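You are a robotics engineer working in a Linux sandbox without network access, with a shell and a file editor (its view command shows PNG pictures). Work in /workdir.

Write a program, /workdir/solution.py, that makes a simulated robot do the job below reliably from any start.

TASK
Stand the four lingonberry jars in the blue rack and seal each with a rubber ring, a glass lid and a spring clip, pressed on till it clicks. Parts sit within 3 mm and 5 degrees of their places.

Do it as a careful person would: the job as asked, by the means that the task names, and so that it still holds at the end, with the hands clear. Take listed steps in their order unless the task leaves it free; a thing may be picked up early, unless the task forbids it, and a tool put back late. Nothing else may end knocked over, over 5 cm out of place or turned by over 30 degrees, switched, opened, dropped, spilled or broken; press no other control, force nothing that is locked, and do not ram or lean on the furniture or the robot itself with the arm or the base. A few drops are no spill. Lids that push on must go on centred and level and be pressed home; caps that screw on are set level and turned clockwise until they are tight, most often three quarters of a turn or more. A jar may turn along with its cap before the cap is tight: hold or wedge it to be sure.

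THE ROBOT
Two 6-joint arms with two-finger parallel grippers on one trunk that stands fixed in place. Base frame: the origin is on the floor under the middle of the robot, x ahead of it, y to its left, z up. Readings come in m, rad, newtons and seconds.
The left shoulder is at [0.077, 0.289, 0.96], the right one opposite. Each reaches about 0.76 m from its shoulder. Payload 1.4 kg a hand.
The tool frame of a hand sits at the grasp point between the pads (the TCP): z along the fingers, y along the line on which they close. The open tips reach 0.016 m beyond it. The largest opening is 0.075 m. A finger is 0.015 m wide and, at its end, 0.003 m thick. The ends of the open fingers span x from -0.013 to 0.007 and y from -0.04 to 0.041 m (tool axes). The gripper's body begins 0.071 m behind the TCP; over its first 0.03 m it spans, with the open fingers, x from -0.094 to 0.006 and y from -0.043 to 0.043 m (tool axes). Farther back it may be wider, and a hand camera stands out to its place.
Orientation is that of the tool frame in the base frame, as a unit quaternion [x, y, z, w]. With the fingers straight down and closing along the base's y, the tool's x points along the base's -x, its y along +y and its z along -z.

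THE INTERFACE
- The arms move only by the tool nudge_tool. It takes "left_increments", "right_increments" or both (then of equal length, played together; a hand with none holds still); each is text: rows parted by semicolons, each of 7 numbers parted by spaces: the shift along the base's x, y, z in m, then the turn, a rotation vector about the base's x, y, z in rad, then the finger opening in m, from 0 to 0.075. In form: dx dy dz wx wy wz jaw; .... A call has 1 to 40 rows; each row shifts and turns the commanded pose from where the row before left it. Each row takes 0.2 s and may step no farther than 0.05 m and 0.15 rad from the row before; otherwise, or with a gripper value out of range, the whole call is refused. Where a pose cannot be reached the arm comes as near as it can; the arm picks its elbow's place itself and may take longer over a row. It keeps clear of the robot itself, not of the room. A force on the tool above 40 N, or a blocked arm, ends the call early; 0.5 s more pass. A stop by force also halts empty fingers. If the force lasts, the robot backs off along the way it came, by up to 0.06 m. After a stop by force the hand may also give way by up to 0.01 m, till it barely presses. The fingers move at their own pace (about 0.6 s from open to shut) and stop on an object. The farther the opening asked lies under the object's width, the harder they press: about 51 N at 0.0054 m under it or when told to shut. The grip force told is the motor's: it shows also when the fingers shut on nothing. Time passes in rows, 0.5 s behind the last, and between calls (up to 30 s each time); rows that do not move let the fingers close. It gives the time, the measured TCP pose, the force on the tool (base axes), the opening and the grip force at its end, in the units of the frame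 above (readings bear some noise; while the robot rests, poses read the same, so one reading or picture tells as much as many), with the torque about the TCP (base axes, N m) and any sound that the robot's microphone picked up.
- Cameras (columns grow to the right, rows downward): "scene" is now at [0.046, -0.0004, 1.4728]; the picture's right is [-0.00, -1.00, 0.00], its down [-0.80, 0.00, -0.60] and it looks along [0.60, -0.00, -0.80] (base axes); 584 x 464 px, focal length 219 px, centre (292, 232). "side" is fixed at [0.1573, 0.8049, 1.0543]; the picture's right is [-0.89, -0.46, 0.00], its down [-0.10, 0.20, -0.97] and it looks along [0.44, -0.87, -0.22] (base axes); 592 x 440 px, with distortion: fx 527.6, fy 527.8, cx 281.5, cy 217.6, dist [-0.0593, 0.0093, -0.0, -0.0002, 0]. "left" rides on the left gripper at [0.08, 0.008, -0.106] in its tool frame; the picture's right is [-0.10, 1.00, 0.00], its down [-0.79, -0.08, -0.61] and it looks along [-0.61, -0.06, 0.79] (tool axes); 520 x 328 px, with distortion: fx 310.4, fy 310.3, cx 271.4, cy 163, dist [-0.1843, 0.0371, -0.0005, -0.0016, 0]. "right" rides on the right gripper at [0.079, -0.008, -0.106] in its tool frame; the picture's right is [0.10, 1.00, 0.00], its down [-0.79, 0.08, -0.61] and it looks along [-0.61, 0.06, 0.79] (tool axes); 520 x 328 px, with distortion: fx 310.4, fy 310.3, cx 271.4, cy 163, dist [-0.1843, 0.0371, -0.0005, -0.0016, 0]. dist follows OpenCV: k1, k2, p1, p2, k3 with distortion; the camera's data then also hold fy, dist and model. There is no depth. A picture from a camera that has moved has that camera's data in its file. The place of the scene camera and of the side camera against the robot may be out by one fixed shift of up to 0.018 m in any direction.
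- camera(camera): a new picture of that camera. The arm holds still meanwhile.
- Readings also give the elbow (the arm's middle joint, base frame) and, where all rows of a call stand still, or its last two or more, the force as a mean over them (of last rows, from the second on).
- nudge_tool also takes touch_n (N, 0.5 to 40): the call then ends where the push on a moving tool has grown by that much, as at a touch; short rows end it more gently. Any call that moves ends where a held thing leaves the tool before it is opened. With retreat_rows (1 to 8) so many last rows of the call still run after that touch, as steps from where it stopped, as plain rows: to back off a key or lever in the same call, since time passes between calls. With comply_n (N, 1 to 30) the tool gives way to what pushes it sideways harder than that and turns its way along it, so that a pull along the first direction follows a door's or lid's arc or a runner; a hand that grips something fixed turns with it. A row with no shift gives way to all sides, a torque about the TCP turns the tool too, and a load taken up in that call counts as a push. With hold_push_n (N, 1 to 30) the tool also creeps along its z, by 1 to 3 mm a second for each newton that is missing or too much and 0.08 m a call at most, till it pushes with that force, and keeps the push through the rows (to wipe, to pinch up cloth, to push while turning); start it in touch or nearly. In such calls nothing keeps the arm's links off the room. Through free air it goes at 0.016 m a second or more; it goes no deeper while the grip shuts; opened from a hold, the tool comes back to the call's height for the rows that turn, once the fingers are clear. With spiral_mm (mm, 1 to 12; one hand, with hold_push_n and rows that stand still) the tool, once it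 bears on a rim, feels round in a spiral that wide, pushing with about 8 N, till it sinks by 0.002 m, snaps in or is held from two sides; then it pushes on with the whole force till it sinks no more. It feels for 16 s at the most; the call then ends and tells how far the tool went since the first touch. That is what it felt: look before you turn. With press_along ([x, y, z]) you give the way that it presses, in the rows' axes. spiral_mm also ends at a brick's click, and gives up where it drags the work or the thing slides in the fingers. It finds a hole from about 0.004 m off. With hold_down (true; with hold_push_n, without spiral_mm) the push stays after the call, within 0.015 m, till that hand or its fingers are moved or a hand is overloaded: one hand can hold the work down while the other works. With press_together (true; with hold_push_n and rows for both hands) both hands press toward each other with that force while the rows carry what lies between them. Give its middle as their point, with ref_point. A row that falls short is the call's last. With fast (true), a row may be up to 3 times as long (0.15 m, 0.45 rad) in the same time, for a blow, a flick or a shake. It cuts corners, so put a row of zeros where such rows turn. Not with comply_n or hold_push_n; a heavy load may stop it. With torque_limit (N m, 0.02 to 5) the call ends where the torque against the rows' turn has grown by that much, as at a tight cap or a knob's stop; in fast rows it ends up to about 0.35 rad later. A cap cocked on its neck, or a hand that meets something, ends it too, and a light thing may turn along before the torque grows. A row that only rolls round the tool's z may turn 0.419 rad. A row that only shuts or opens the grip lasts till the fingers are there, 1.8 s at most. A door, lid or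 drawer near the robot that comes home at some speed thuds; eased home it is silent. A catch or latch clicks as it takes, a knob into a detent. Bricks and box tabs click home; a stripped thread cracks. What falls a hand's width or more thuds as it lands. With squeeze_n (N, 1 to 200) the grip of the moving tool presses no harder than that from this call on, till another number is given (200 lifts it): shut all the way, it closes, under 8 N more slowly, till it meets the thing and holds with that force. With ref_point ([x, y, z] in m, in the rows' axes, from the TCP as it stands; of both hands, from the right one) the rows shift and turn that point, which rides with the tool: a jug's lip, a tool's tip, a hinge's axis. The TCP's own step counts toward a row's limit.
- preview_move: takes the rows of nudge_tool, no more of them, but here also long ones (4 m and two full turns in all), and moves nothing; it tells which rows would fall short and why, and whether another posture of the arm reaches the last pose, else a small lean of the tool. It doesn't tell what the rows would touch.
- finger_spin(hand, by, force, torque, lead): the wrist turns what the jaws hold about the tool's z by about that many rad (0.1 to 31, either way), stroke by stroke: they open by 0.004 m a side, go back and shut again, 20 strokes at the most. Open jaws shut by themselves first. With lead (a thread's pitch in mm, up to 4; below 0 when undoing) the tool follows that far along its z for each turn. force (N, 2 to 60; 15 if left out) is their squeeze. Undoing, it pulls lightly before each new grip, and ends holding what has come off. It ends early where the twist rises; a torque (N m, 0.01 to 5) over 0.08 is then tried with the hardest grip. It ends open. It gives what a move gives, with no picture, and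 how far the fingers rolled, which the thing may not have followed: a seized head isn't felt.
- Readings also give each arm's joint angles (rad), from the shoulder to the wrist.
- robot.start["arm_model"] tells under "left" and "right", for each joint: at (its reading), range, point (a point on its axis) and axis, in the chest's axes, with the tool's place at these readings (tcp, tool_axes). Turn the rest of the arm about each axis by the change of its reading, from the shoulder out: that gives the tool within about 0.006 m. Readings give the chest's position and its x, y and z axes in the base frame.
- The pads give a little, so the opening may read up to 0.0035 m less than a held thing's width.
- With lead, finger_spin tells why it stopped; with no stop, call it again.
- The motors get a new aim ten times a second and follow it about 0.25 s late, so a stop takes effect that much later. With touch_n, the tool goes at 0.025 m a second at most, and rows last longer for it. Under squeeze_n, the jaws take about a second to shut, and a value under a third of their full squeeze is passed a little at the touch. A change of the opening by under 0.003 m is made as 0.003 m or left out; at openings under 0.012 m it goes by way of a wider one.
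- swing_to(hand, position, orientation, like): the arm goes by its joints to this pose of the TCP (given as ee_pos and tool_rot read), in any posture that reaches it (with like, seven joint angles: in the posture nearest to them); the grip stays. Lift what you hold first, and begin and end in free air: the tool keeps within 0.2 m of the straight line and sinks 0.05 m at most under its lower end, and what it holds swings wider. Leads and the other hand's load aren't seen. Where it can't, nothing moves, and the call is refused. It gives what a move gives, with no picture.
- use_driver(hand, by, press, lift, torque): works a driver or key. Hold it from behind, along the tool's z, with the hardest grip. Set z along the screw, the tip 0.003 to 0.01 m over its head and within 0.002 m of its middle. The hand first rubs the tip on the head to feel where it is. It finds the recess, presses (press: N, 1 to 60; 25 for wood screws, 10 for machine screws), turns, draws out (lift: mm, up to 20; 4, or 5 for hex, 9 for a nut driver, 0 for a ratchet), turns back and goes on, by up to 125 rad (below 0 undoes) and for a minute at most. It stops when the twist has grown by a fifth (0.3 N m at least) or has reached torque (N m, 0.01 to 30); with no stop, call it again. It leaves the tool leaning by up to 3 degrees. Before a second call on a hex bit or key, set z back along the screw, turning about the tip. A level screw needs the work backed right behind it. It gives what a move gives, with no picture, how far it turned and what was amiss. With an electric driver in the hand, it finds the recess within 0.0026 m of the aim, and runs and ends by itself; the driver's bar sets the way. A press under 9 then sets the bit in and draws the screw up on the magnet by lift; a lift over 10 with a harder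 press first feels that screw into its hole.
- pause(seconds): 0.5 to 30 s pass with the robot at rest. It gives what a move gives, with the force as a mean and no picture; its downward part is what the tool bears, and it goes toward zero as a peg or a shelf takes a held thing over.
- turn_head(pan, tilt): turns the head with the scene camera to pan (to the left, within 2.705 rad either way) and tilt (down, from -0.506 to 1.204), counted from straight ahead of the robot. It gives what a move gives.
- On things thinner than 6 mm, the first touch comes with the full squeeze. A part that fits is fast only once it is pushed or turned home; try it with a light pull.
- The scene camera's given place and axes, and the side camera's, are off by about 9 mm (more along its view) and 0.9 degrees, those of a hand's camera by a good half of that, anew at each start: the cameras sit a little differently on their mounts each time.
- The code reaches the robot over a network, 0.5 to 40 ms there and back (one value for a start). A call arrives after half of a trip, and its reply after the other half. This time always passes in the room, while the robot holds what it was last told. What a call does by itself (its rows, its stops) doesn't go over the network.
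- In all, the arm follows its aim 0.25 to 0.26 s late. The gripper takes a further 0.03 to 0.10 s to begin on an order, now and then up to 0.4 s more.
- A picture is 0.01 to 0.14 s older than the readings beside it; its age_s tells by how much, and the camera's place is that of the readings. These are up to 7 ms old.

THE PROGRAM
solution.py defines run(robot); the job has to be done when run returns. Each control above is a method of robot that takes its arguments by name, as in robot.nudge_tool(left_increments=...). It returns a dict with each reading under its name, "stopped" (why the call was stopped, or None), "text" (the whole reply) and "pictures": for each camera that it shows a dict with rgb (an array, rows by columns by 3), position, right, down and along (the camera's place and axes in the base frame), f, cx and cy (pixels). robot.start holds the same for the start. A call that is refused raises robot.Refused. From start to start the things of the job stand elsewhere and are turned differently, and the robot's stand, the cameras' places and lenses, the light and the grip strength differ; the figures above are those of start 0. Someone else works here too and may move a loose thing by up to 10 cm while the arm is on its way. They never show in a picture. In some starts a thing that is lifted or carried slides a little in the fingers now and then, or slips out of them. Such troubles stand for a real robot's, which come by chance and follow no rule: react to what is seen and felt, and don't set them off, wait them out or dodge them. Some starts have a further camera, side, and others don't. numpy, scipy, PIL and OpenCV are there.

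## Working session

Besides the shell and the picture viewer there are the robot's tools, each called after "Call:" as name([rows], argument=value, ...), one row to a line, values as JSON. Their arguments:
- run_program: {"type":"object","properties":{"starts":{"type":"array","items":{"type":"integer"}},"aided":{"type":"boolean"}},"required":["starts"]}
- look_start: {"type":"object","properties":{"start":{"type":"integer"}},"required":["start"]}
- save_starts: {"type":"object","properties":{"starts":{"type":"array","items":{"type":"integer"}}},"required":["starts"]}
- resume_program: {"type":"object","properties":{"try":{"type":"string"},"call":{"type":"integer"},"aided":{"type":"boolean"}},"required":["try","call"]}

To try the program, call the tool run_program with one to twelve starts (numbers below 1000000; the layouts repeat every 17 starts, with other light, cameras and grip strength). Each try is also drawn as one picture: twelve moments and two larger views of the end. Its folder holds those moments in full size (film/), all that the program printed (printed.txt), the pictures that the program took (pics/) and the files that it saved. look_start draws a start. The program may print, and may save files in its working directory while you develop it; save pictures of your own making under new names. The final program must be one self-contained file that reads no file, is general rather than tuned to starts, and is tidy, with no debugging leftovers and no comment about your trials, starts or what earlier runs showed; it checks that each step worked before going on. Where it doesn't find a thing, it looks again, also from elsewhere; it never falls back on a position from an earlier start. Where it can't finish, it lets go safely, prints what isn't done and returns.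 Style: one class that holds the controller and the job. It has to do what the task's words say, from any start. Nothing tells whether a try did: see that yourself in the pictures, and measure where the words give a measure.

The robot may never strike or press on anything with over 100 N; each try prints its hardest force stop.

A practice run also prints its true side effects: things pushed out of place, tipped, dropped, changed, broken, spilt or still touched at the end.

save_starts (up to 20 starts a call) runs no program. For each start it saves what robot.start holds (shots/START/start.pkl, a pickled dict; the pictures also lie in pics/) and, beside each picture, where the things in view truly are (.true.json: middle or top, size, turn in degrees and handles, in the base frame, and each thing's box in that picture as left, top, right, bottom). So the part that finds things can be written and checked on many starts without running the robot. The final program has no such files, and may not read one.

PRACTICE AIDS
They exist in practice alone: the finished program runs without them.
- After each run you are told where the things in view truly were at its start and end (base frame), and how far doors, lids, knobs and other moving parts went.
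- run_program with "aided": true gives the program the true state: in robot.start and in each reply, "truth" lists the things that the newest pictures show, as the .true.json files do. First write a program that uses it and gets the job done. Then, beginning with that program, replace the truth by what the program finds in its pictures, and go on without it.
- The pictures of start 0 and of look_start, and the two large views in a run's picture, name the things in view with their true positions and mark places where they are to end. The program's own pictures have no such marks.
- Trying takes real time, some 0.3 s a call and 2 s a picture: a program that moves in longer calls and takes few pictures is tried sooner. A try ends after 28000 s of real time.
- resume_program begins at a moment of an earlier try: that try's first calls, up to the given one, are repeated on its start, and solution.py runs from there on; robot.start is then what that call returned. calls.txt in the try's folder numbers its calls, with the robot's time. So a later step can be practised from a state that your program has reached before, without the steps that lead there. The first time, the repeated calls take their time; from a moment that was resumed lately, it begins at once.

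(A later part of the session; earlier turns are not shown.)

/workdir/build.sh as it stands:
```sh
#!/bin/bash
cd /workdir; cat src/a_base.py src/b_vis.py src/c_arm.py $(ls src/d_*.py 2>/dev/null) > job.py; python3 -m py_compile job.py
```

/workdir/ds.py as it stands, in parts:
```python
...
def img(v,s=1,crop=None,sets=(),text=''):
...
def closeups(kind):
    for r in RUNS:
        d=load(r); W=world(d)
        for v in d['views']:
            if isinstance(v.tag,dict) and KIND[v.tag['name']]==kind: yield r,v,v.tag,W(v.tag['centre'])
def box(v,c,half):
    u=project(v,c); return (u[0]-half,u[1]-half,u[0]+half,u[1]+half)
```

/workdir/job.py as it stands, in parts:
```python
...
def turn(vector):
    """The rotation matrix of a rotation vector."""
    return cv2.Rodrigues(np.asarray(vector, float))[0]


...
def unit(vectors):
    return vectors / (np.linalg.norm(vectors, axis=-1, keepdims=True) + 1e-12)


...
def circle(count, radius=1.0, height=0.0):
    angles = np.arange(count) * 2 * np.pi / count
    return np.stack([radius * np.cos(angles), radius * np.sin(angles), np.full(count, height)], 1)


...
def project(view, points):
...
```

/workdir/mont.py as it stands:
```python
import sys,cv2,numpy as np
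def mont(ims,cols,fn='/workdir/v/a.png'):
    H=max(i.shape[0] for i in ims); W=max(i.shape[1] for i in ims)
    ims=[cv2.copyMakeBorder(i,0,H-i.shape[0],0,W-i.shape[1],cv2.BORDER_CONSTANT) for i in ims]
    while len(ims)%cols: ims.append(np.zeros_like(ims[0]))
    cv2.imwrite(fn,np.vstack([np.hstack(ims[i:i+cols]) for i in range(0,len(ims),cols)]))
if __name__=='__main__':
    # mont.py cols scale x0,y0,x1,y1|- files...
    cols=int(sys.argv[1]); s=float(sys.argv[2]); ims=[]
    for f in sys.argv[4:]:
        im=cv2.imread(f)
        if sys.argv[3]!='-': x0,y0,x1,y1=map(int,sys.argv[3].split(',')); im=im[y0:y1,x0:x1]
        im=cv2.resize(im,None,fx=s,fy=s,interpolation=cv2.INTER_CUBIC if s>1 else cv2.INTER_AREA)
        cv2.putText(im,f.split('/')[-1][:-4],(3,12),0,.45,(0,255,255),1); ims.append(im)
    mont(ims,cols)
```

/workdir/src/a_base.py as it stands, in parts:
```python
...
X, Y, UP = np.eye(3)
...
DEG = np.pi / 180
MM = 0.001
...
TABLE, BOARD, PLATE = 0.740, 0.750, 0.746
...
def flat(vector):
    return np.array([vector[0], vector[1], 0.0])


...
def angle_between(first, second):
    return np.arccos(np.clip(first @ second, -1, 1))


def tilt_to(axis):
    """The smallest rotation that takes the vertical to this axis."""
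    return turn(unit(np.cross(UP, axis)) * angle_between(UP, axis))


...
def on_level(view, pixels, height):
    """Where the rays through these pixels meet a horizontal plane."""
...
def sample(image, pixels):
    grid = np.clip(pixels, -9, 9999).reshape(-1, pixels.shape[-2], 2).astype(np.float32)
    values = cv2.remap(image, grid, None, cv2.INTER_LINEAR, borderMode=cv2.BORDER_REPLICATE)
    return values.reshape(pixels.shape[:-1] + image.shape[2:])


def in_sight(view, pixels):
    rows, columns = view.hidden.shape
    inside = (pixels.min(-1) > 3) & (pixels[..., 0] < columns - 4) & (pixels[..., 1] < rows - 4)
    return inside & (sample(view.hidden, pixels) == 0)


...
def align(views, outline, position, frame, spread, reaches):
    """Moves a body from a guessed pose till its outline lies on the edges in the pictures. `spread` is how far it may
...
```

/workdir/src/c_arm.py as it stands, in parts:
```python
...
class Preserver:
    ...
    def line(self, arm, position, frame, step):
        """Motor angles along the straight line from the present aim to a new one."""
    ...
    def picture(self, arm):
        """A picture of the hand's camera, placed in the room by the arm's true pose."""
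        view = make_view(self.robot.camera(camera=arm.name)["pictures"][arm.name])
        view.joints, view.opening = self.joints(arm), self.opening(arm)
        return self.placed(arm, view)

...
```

View /workdir/v/a.png

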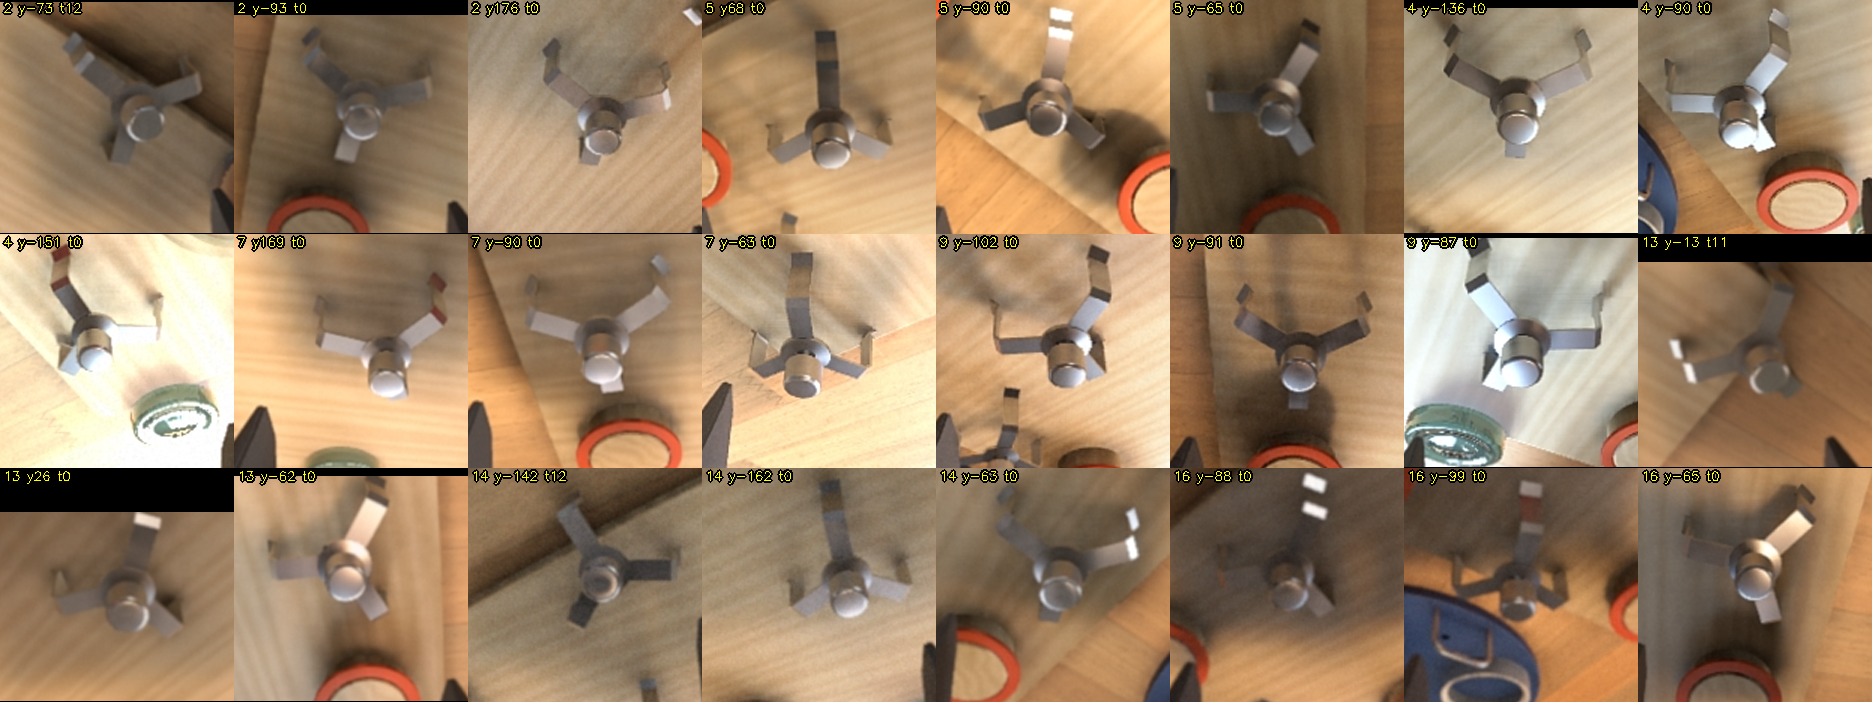

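View /workdir/v/b.png

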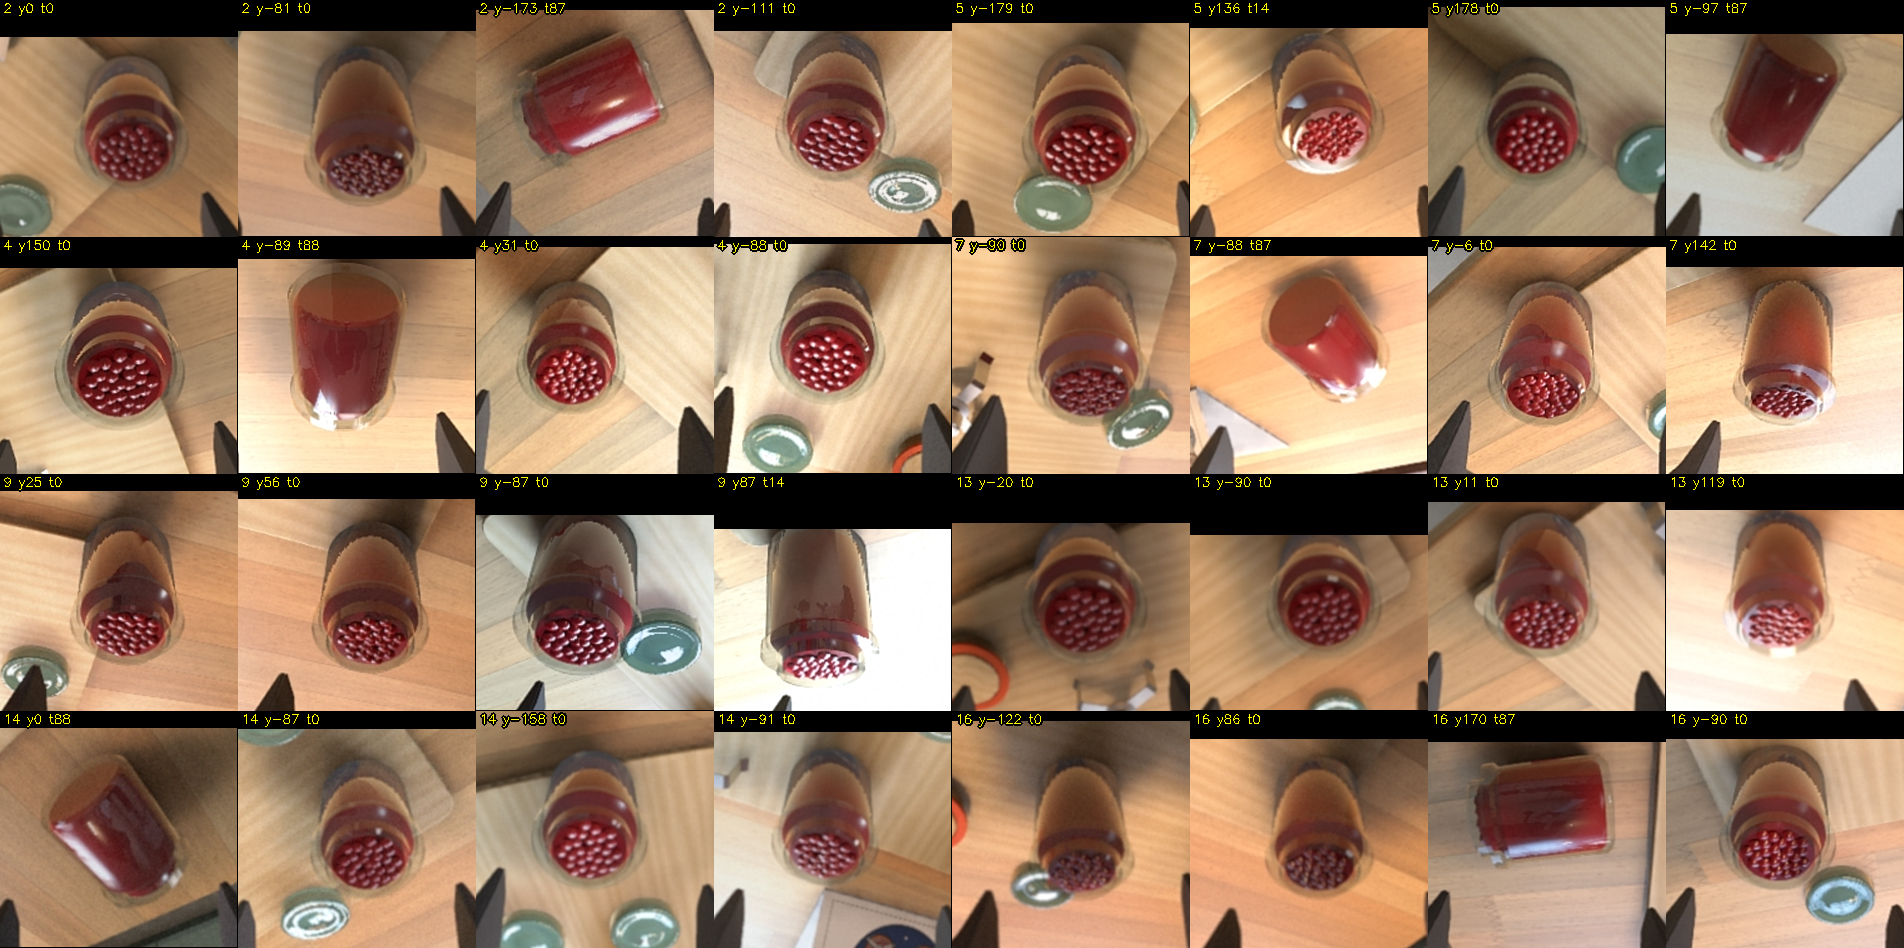

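View /workdir/v/c.png

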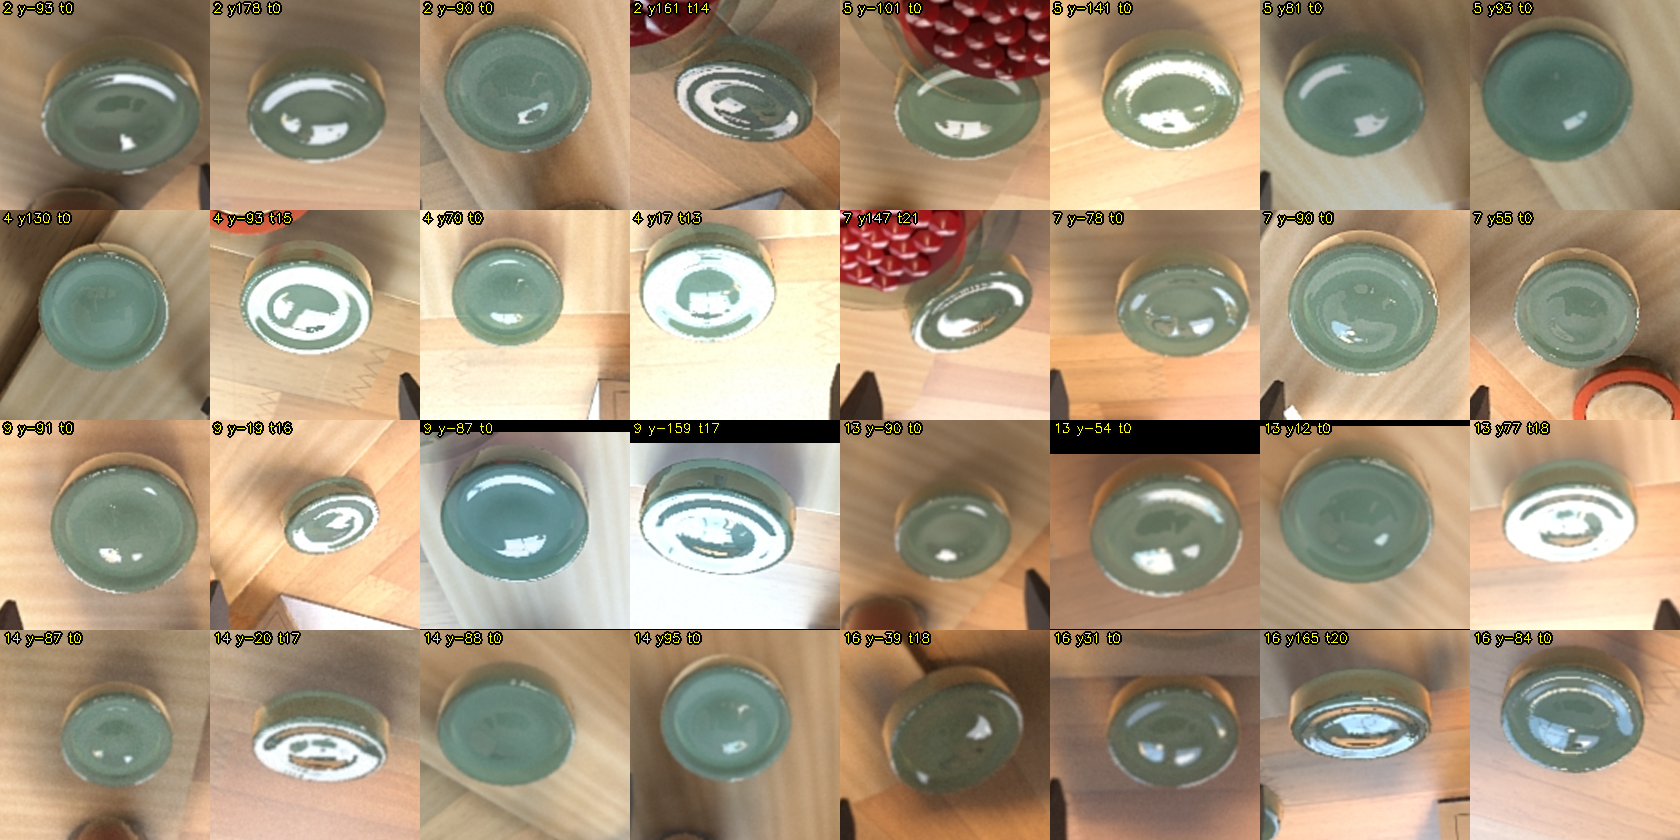

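```bash
cd /workdir; cat >> ds.py <<'E'
def rect(v,o,ex,ey,half=.05,s=8):
    a=np.arange(-half*1000*s,half*1000*s)/s/1000; P=o+a[None,:,None]*ex-a[:,None,None]*ey
    im=cv2.remap(v.rgb,project(v,P).astype(np.float32),None,cv2.INTER_CUBIC); im=np.clip(im/np.percentile(im,97),0,1)**.9*255; im=im[...,::-1].astype(np.uint8).copy(); n=len(a)
    for k in range(-int(half*100),int(half*100)+1):
        u=int(n/2+k*10*s); cv2.line(im,(u,0),(u,8),(0,0,0)); cv2.line(im,(0,u),(8,u),(0,0,0)); cv2.putText(im,str(k*10),(u-8,20),0,.35,(0,0,0)); cv2.putText(im,str(-k*10),(10,u+4),0,.35,(0,0,0))
        for j in range(-int(half*100),int(half*100)+1): cv2.circle(im,(u,int(n/2+j*10*s)),1,(255,255,0),-1)
    return im
E
python3 - <<'E'
from ds import *
ims=[]
for r,v,t,c in closeups('jar'):
    if t['tilt']>80 and r[9:] in('16','2'):
        ax=turn(UP*t['yaw']*DEG)@Y; los=unit(c-v.origin); ey=unit(np.cross(los,ax)); ims.append(rect(v,c,ax,ey,.05,6)); print(r,np.linalg.norm(c-v.origin),los@ax)
    if (r[9:],t['yaw'])==('9',87):
        los=unit(c-v.origin); ex=unit(np.cross(los,UP)); ims.append(rect(v,c,ex,unit(np.cross(ex,los)),.05,6)); print(r,np.linalg.norm(c-v.origin),los)
for r,v,t,c in closeups('clip'):
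    if (r[9:],t['yaw']) in(('9',-102),('7',-63),('4',-90)):
        los=unit(c-v.origin); ex=unit(np.cross(los,UP)); ims.append(rect(v,c,ex,unit(np.cross(ex,los)),.05,6)); print(r,np.linalg.norm(c-v.origin),los)
mont(ims,3)
E
```

```text
031_start2 0.21641650269926346 0.2830247570272376
033_start9 0.20422205361187318 [ 0.6112 -0.3901 -0.6887]
033_start16 0.2208972560033156 0.02156392150924927
033_start4 0.20954746954197806 [ 0.5855 -0.2573 -0.7688]
033_start7 0.2096393593374302 [ 0.5684 -0.5256 -0.633 ]
033_start9 0.2105328986340584 [ 0.5265 -0.5163 -0.6754]
```

View /workdir/v/a.png

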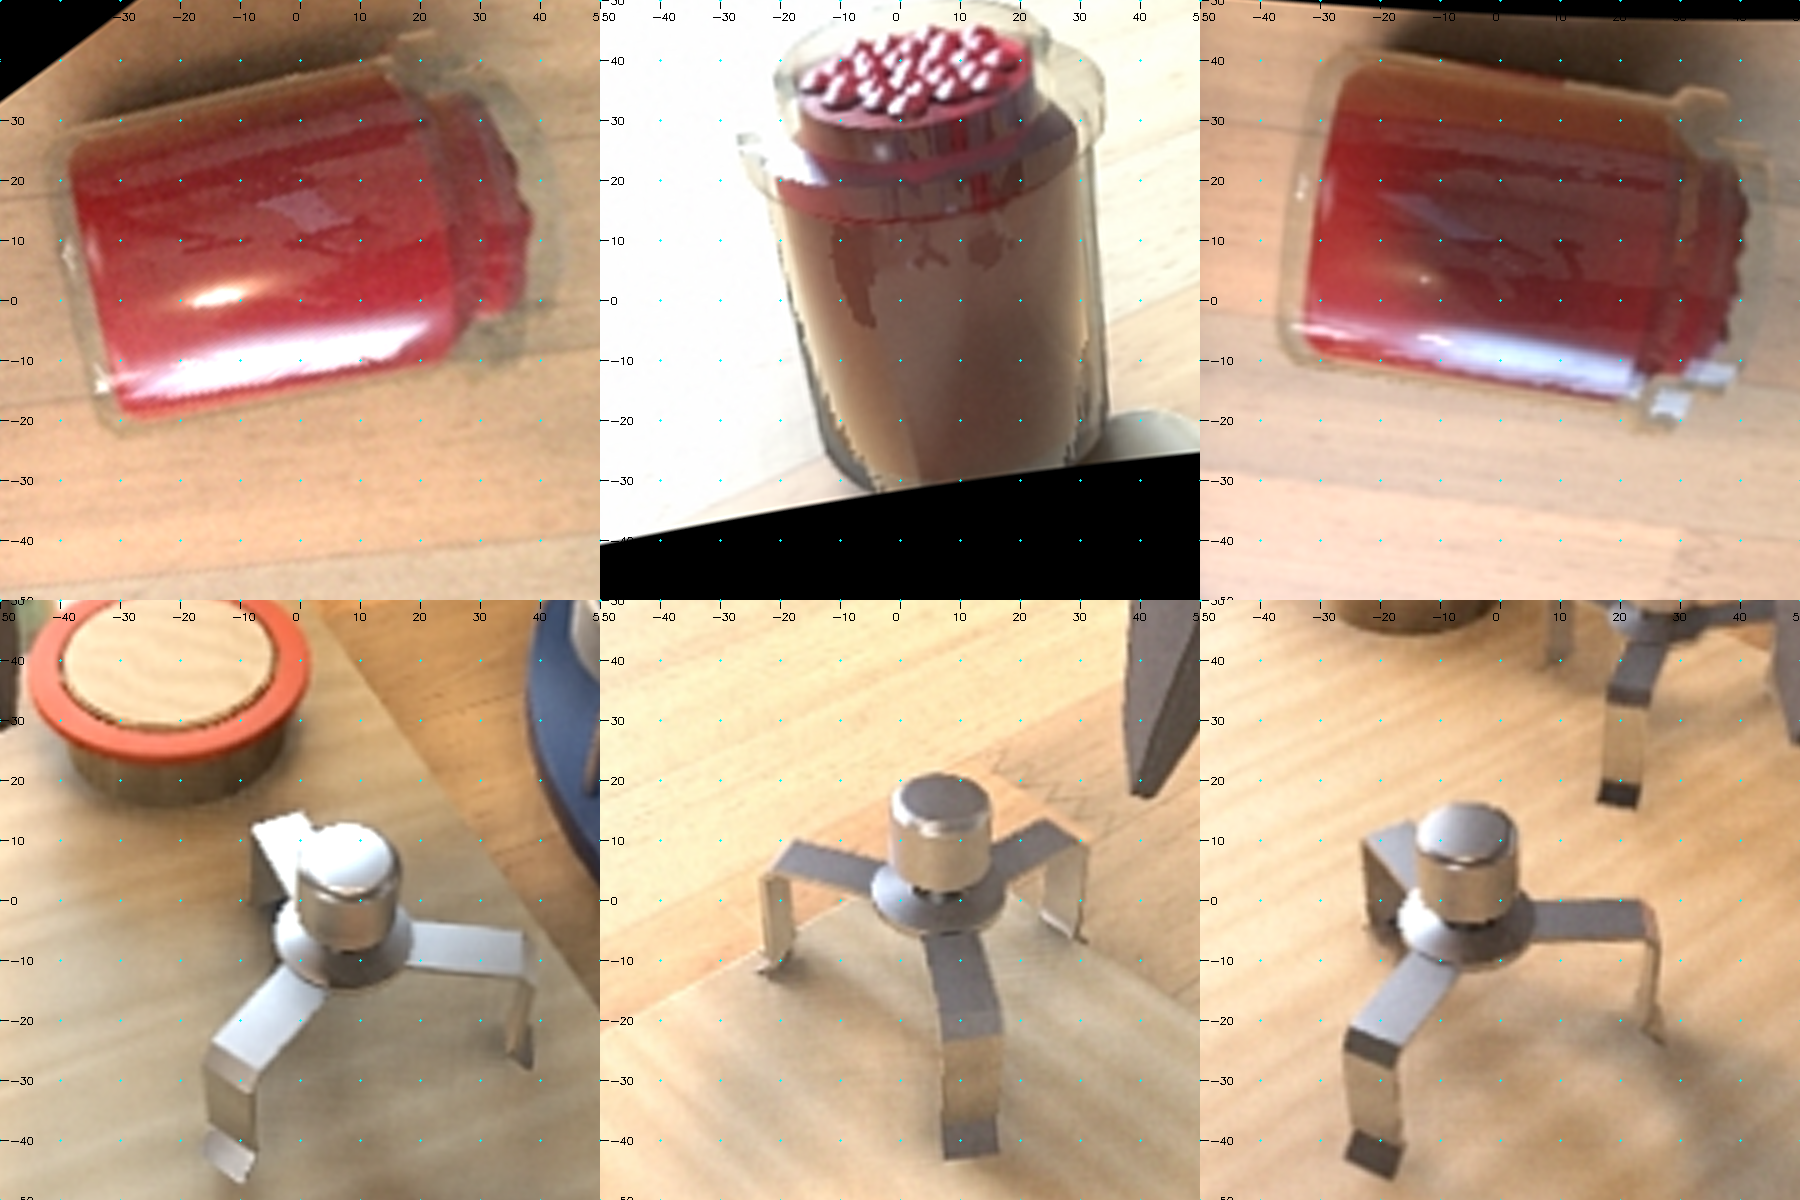

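```bash
cd /workdir; cat >> src/a_base.py <<'E'


def drum(eye, radius, bottom, top, creases=False, spacing=0.004):
    """Points and tangents on an upright cylinder's silhouette, and on its near rims if `creases`."""
    round_ = circle(int(2 * np.pi * radius / spacing) + 8)
    side_seen = round_ @ eye > radius
    points, tangents, outward = [], [], []
    for height, sense in ((bottom, -1), (top, 1)):
        end_seen = sense * (eye[2] - height) > 0
        keep = (side_seen | end_seen) if creases else (side_seen != end_seen)
        points.append(radius * round_[keep] + UP * height)
        tangents.append(np.cross(UP, round_[keep]))
        outward.append(round_[keep] if end_seen else np.tile(UP * sense, (keep.sum(), 1)))
    if np.hypot(*eye[:2]) > 1.5 * radius:
        heights = np.arange(bottom + spacing / 2, top, spacing)[:, None]
        for sense in (-1, 1):
            out = turn(UP * sense * np.arccos(radius / np.hypot(*eye[:2]))) @ unit(flat(eye))
            points.append(radius * out + UP * heights)
            tangents.append(UP + 0 * heights)
            outward.append(out + 0 * heights)
    points, tangents, outward = np.vstack(points), np.vstack(tangents), np.vstack(outward)
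    return points, tangents * np.sign((np.cross(tangents, outward) * (points - eye)).sum(1))[:, None]


def crossing(eye, points, height):
    """Where the line from each point to the eye passes this height; far away if it doesn't."""
    share = (height - points[:, 2:]) / (eye[2] - points[:, 2:] + 1e-9)
    return np.where((share > 1e-3) & (share < 1), points + (eye - points) * share, 9.0)


def unless_behind(eye, curve, *drums):
    """The part of a curve that no drum (radius, bottom, top) hides."""
    points, tangents = curve
    seen = np.ones(len(points), bool)
    for radius, bottom, top in drums:
        for height in np.linspace(bottom, top, int((top - bottom) / 0.005) + 2):
            seen &= np.linalg.norm(crossing(eye, points, height)[:, :2], axis=1) > radius - 0.0002
    return points[seen], tangents[seen]


def hoop(eye, radius, height, spacing=0.004):
    round_ = circle(int(2 * np.pi * radius / spacing) + 8)
    return radius * round_ + UP * height, np.cross(UP, round_) * np.sign(eye[2] - height)


def redness(colours):
    return np.log((colours[..., 0] + 12) / (colours[..., 1] + 12))


def greenness(colours):
    return -redness(colours)


S = dict(jar=MM * np.array([24.0, 4.0, 58.0, 18.0, 68.0, 29.0, 58.0, 64.5, 26.5, 22.0, 73.0]),
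         lid=MM * np.array([28.0, 12.5, 28.0]),
         ring=MM * np.array([29.0, 22.5]),
         clip=MM * np.array([4.0, 11.0, 25.0, 29.0, 24.0, 31.5, 21.0, 31.0, 4.0, 34.6, 11.0, 26.0, 7.5, 32.0, 44.0]))


def jar_outline(eye):
    g = S["jar"]
    fruit, heap = (g[0], g[1], g[2]), (g[3], g[2], g[4])
    curves = [(*unless_behind(eye, drum(eye, *fruit), heap), redness, 0.06),
              (*unless_behind(eye, drum(eye, *heap, creases=True), fruit), redness, 0.06),
              (*unless_behind(eye, drum(eye, g[5], g[6], g[7]), fruit, heap), None, 0.05),
              (*unless_behind(eye, drum(eye, g[8], 0, g[6]), (g[5], g[6], g[7])), None, 0.05)]
    return curves


def lid_outline(eye):
    g = S["lid"]
    return [(*hoop(eye, g[0], g[1], 0.003), greenness, 0.05),
            (*unless_behind(eye, drum(eye, g[2], 0, 0.001), (g[2], 0.002, g[1])), None, 0.05)]


def ring_outline(eye):
    g = S["ring"]
    inner, tangents = hoop(eye, g[1], 0.003)
    return [(*drum(eye, g[0], 0, 0.003, spacing=0.003), redness, 0.08), (inner, -tangents, redness, 0.08)]


def clip_outline(eye):
    g = S["clip"]
    profile = np.array([(g[1], 0, g[2]), (g[3], 0, g[4]), (g[5], 0, g[6]), (g[7], 0, g[8]), (g[9], 0, 0)])
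    strip = [(a + (b - a) * share + Y * g[0] * side, b - a) for a, b, count in zip(profile, profile[1:], (7, 1, 3, 2))
             for share in (np.arange(count) + 0.5) / count for side in (-1, 1)]
    strip += [(profile[i] + Y * g[0] * share, Y) for i in (1, 2, 3, 4) for share in (-0.4, 0.4)]
    points, tangents = (np.array(column) for column in zip(*strip))
    turns = [turn(UP * i * 2 * np.pi / 3) for i in range(3)]
    points, tangents = np.vstack([points @ each.T for each in turns]), np.vstack([tangents @ each.T for each in turns])
    covered = np.zeros(len(points), bool)
    for each in turns:
        over = crossing(eye, points, g[4]) @ each
        covered |= (over[:, 0] > 0) & (over[:, 0] < g[5]) & (np.abs(over[:, 1]) < g[0]) & (points[:, 2] < g[6])
    knob, hub = (g[12], g[13], g[14]), (g[10], g[11], g[11] + 0.001)
    return [(*unless_behind(eye, (points[~covered], tangents[~covered]), knob, hub), None, 0.04),
            (*unless_behind(eye, hoop(eye, *hub[:2]), knob), None, 0.04),
            (*drum(eye, *knob, creases=True, spacing=0.003), None, 0.04)]


OUTLINE = {"jar": jar_outline, "ring": ring_outline, "lid": lid_outline, "clip": clip_outline}
E
cat >> src/b_vis.py <<'E'


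def edge_field(view):
    """For each pixel, the direction of its edge as a doubled angle, scaled from 0 (no edge) to 1 (a clear one)."""
    if not hasattr(view, "field"):
        levels = np.log(view.rgb + 15)
        grey = levels.mean(2, keepdims=True)
        bands = np.dstack([cv2.GaussianBlur(grey, (0, 0), 0.8), 2 * cv2.GaussianBlur(levels - grey, (0, 0), 1.1)])
        across, down = cv2.Sobel(bands, -1, 1, 0), cv2.Sobel(bands, -1, 0, 1)
        power = (across ** 2 + down ** 2).sum(2)
        field = np.dstack([(across ** 2 - down ** 2).sum(2), 2 * (across * down).sum(2)])
        view.field = field / (power + 3 * np.median(power[view.hidden == 0]) + 1e-4)[..., None]
    return view.field * (view.hidden == 0)[..., None]


def template(view, outline, position, frame):
    """A body's outline in a picture: its pixels, and what the edge field should be there."""
    curves = outline((view.origin - position) @ frame)
    points, tangents = np.vstack([curve[0] for curve in curves]), np.vstack([curve[1] for curve in curves])
    pixels = project(view, position + points @ frame.T)
    along = unit(project(view, position + (points + 1e-4 * unit(tangents)) @ frame.T) - pixels)
    return pixels, np.stack([along[:, 1] ** 2 - along[:, 0] ** 2, -2 * along[:, 0] * along[:, 1]], 1)


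def agreement(views, outline, position, frame):
    """How well the pictures' edges run along a body's outline: about 0 by chance, 1 at best."""
    total, count = 0.0, 0.0
    for view in views:
        pixels, wanted = template(view, outline, position, frame)
        seen = in_sight(view, pixels)
        total += (sample(edge_field(view), pixels) * wanted)[seen].sum()
        count += seen.sum() + 0.3 * (~seen).sum()
    return total / count


def slide_over(view, outline, poses, radius):
    """Shifts the outline of each pose over the picture. Gives (agreement, position, frame) at its best shift, best first."""
    pad = 200
    field = cv2.copyMakeBorder(cv2.GaussianBlur(edge_field(view), (0, 0), 1), pad, pad, pad, pad, cv2.BORDER_CONSTANT)
    found = []
    for position, frame in poses:
        middle = position + frame[:, 2] * 0.02
        reach = int(min(radius * view.focal[0] / np.linalg.norm(middle - view.origin), 80)) + 1
        pixels, wanted = template(view, outline, position, frame)
        scores = np.zeros((2 * reach + 1, 2 * reach + 1), np.float32)
        for (column, row), weights in zip(pixels.round().astype(int) + pad - reach, wanted.astype(np.float32)):
            patch = field[max(row, 0):row + len(scores), max(column, 0):column + len(scores)]
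            if patch.shape[:2] == scores.shape:
                scores += patch @ weights
        shift = np.array(np.unravel_index(scores.argmax(), scores.shape))[::-1] - reach
        moved = on_level(view, project(view, middle) + shift, middle[2]) - middle
        found.append((scores.max() / len(pixels), position + moved, frame))
    return sorted(found, key=lambda option: -option[0])


def resting_poses(kind, place):
    """The ways in which a part may rest near this place: level, astride a board's edge, or on its side."""
    place = flat(place)
    if kind == "ring":
        return [(place + UP * height, np.eye(3)) for height in (ON_PUCK, BOARD, TABLE)]
    lean = {"jar": 14, "lid": 17, "clip": 12}[kind] * DEG
    stances = [(place + UP * height, np.eye(3)) for height in (BOARD, TABLE)]
    stances += [(place + UP * (TABLE + 0.007), turn(axis * lean)) for axis in circle(8 if kind == "lid" else 6)]
    if kind == "clip":
        return [(position, frame @ turn(UP * yaw)) for position, frame in stances for yaw in np.arange(0, 120, 10) * DEG]
    if kind == "jar":
        stances = [(place + UP * position[2] - flat(frame[:, 2]) * 0.06, frame) for position, frame in stances]
        stances += [(place + UP * (TABLE + 0.029) - flat(axis) * 0.036, tilt_to(unit(axis + UP * 0.04))) for axis in circle(30)]
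    return stances


def locate(views, kind, poses, radius, tries=6):
    """The best fit of a part among these poses, each shifted by up to `radius`, with its agreement as `score`."""
    best = None
    for _, position, frame in slide_over(views[-1], OUTLINE[kind], poses, radius)[:tries]:
        spin = 0.1 if kind == "clip" else 0.001
        found = align(views, OUTLINE[kind], position, frame, [0.005] * 3 + [0.1, 0.1, max(spin, 0.1 * (frame[2, 2] < 0.5))],
                      (4, 3, 2, 2))
        found.kind, found.score = kind, agreement(views, OUTLINE[kind], found.position, found.frame)
        if best is None or found.score > best.score:
            best = found
    return best
E
sed -i 's/^TABLE, BOARD, PLATE = .*/TABLE, BOARD, ON_PUCK, PLATE = 0.740, 0.750, 0.766, 0.746/' src/a_base.py; ./build.sh
cat >> ds.py <<'E'
HT={'jar':.0365,'ring':.0015,'lid':.0065,'clip':.0225}
def draw(v,f,s=1.5,half=78,text='',outline=None):
    px,_=template(v,outline or OUTLINE[f.kind],f.position,f.frame)
    return img(v,s,box(v,f.position+f.frame[:,2]*HT[f.kind],half),[(px,(255,255,0))],text)
E
cat > t1.py <<'E'
from ds import *
kind=sys.argv[1]; ims=[]; out=[]; t0=time.time()
for r,v,t,c in closeups(kind):
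    f=locate([v],kind,resting_poses(kind,c),.025); m=f.position+f.frame[:,2]*HT[kind]; tilt=angle_between(UP,f.frame[:,2])/DEG
    e=(m-c)*1e3; ims.append(draw(v,f,1.5 if kind!='jar' else 1.25,78 if kind!='jar' else 95,f"{r[9:]} s{f.score:.2f} t{tilt:.0f}/{t['tilt']} z{e[2]:.1f}")); out.append((v,f,t,c))
print(time.time()-t0); mont(ims,8); pickle.dump(out,open(f'/tmp/{kind}.pkl','wb'))
E
python3 t1.py clip
```

```text
6.777074575424194
```

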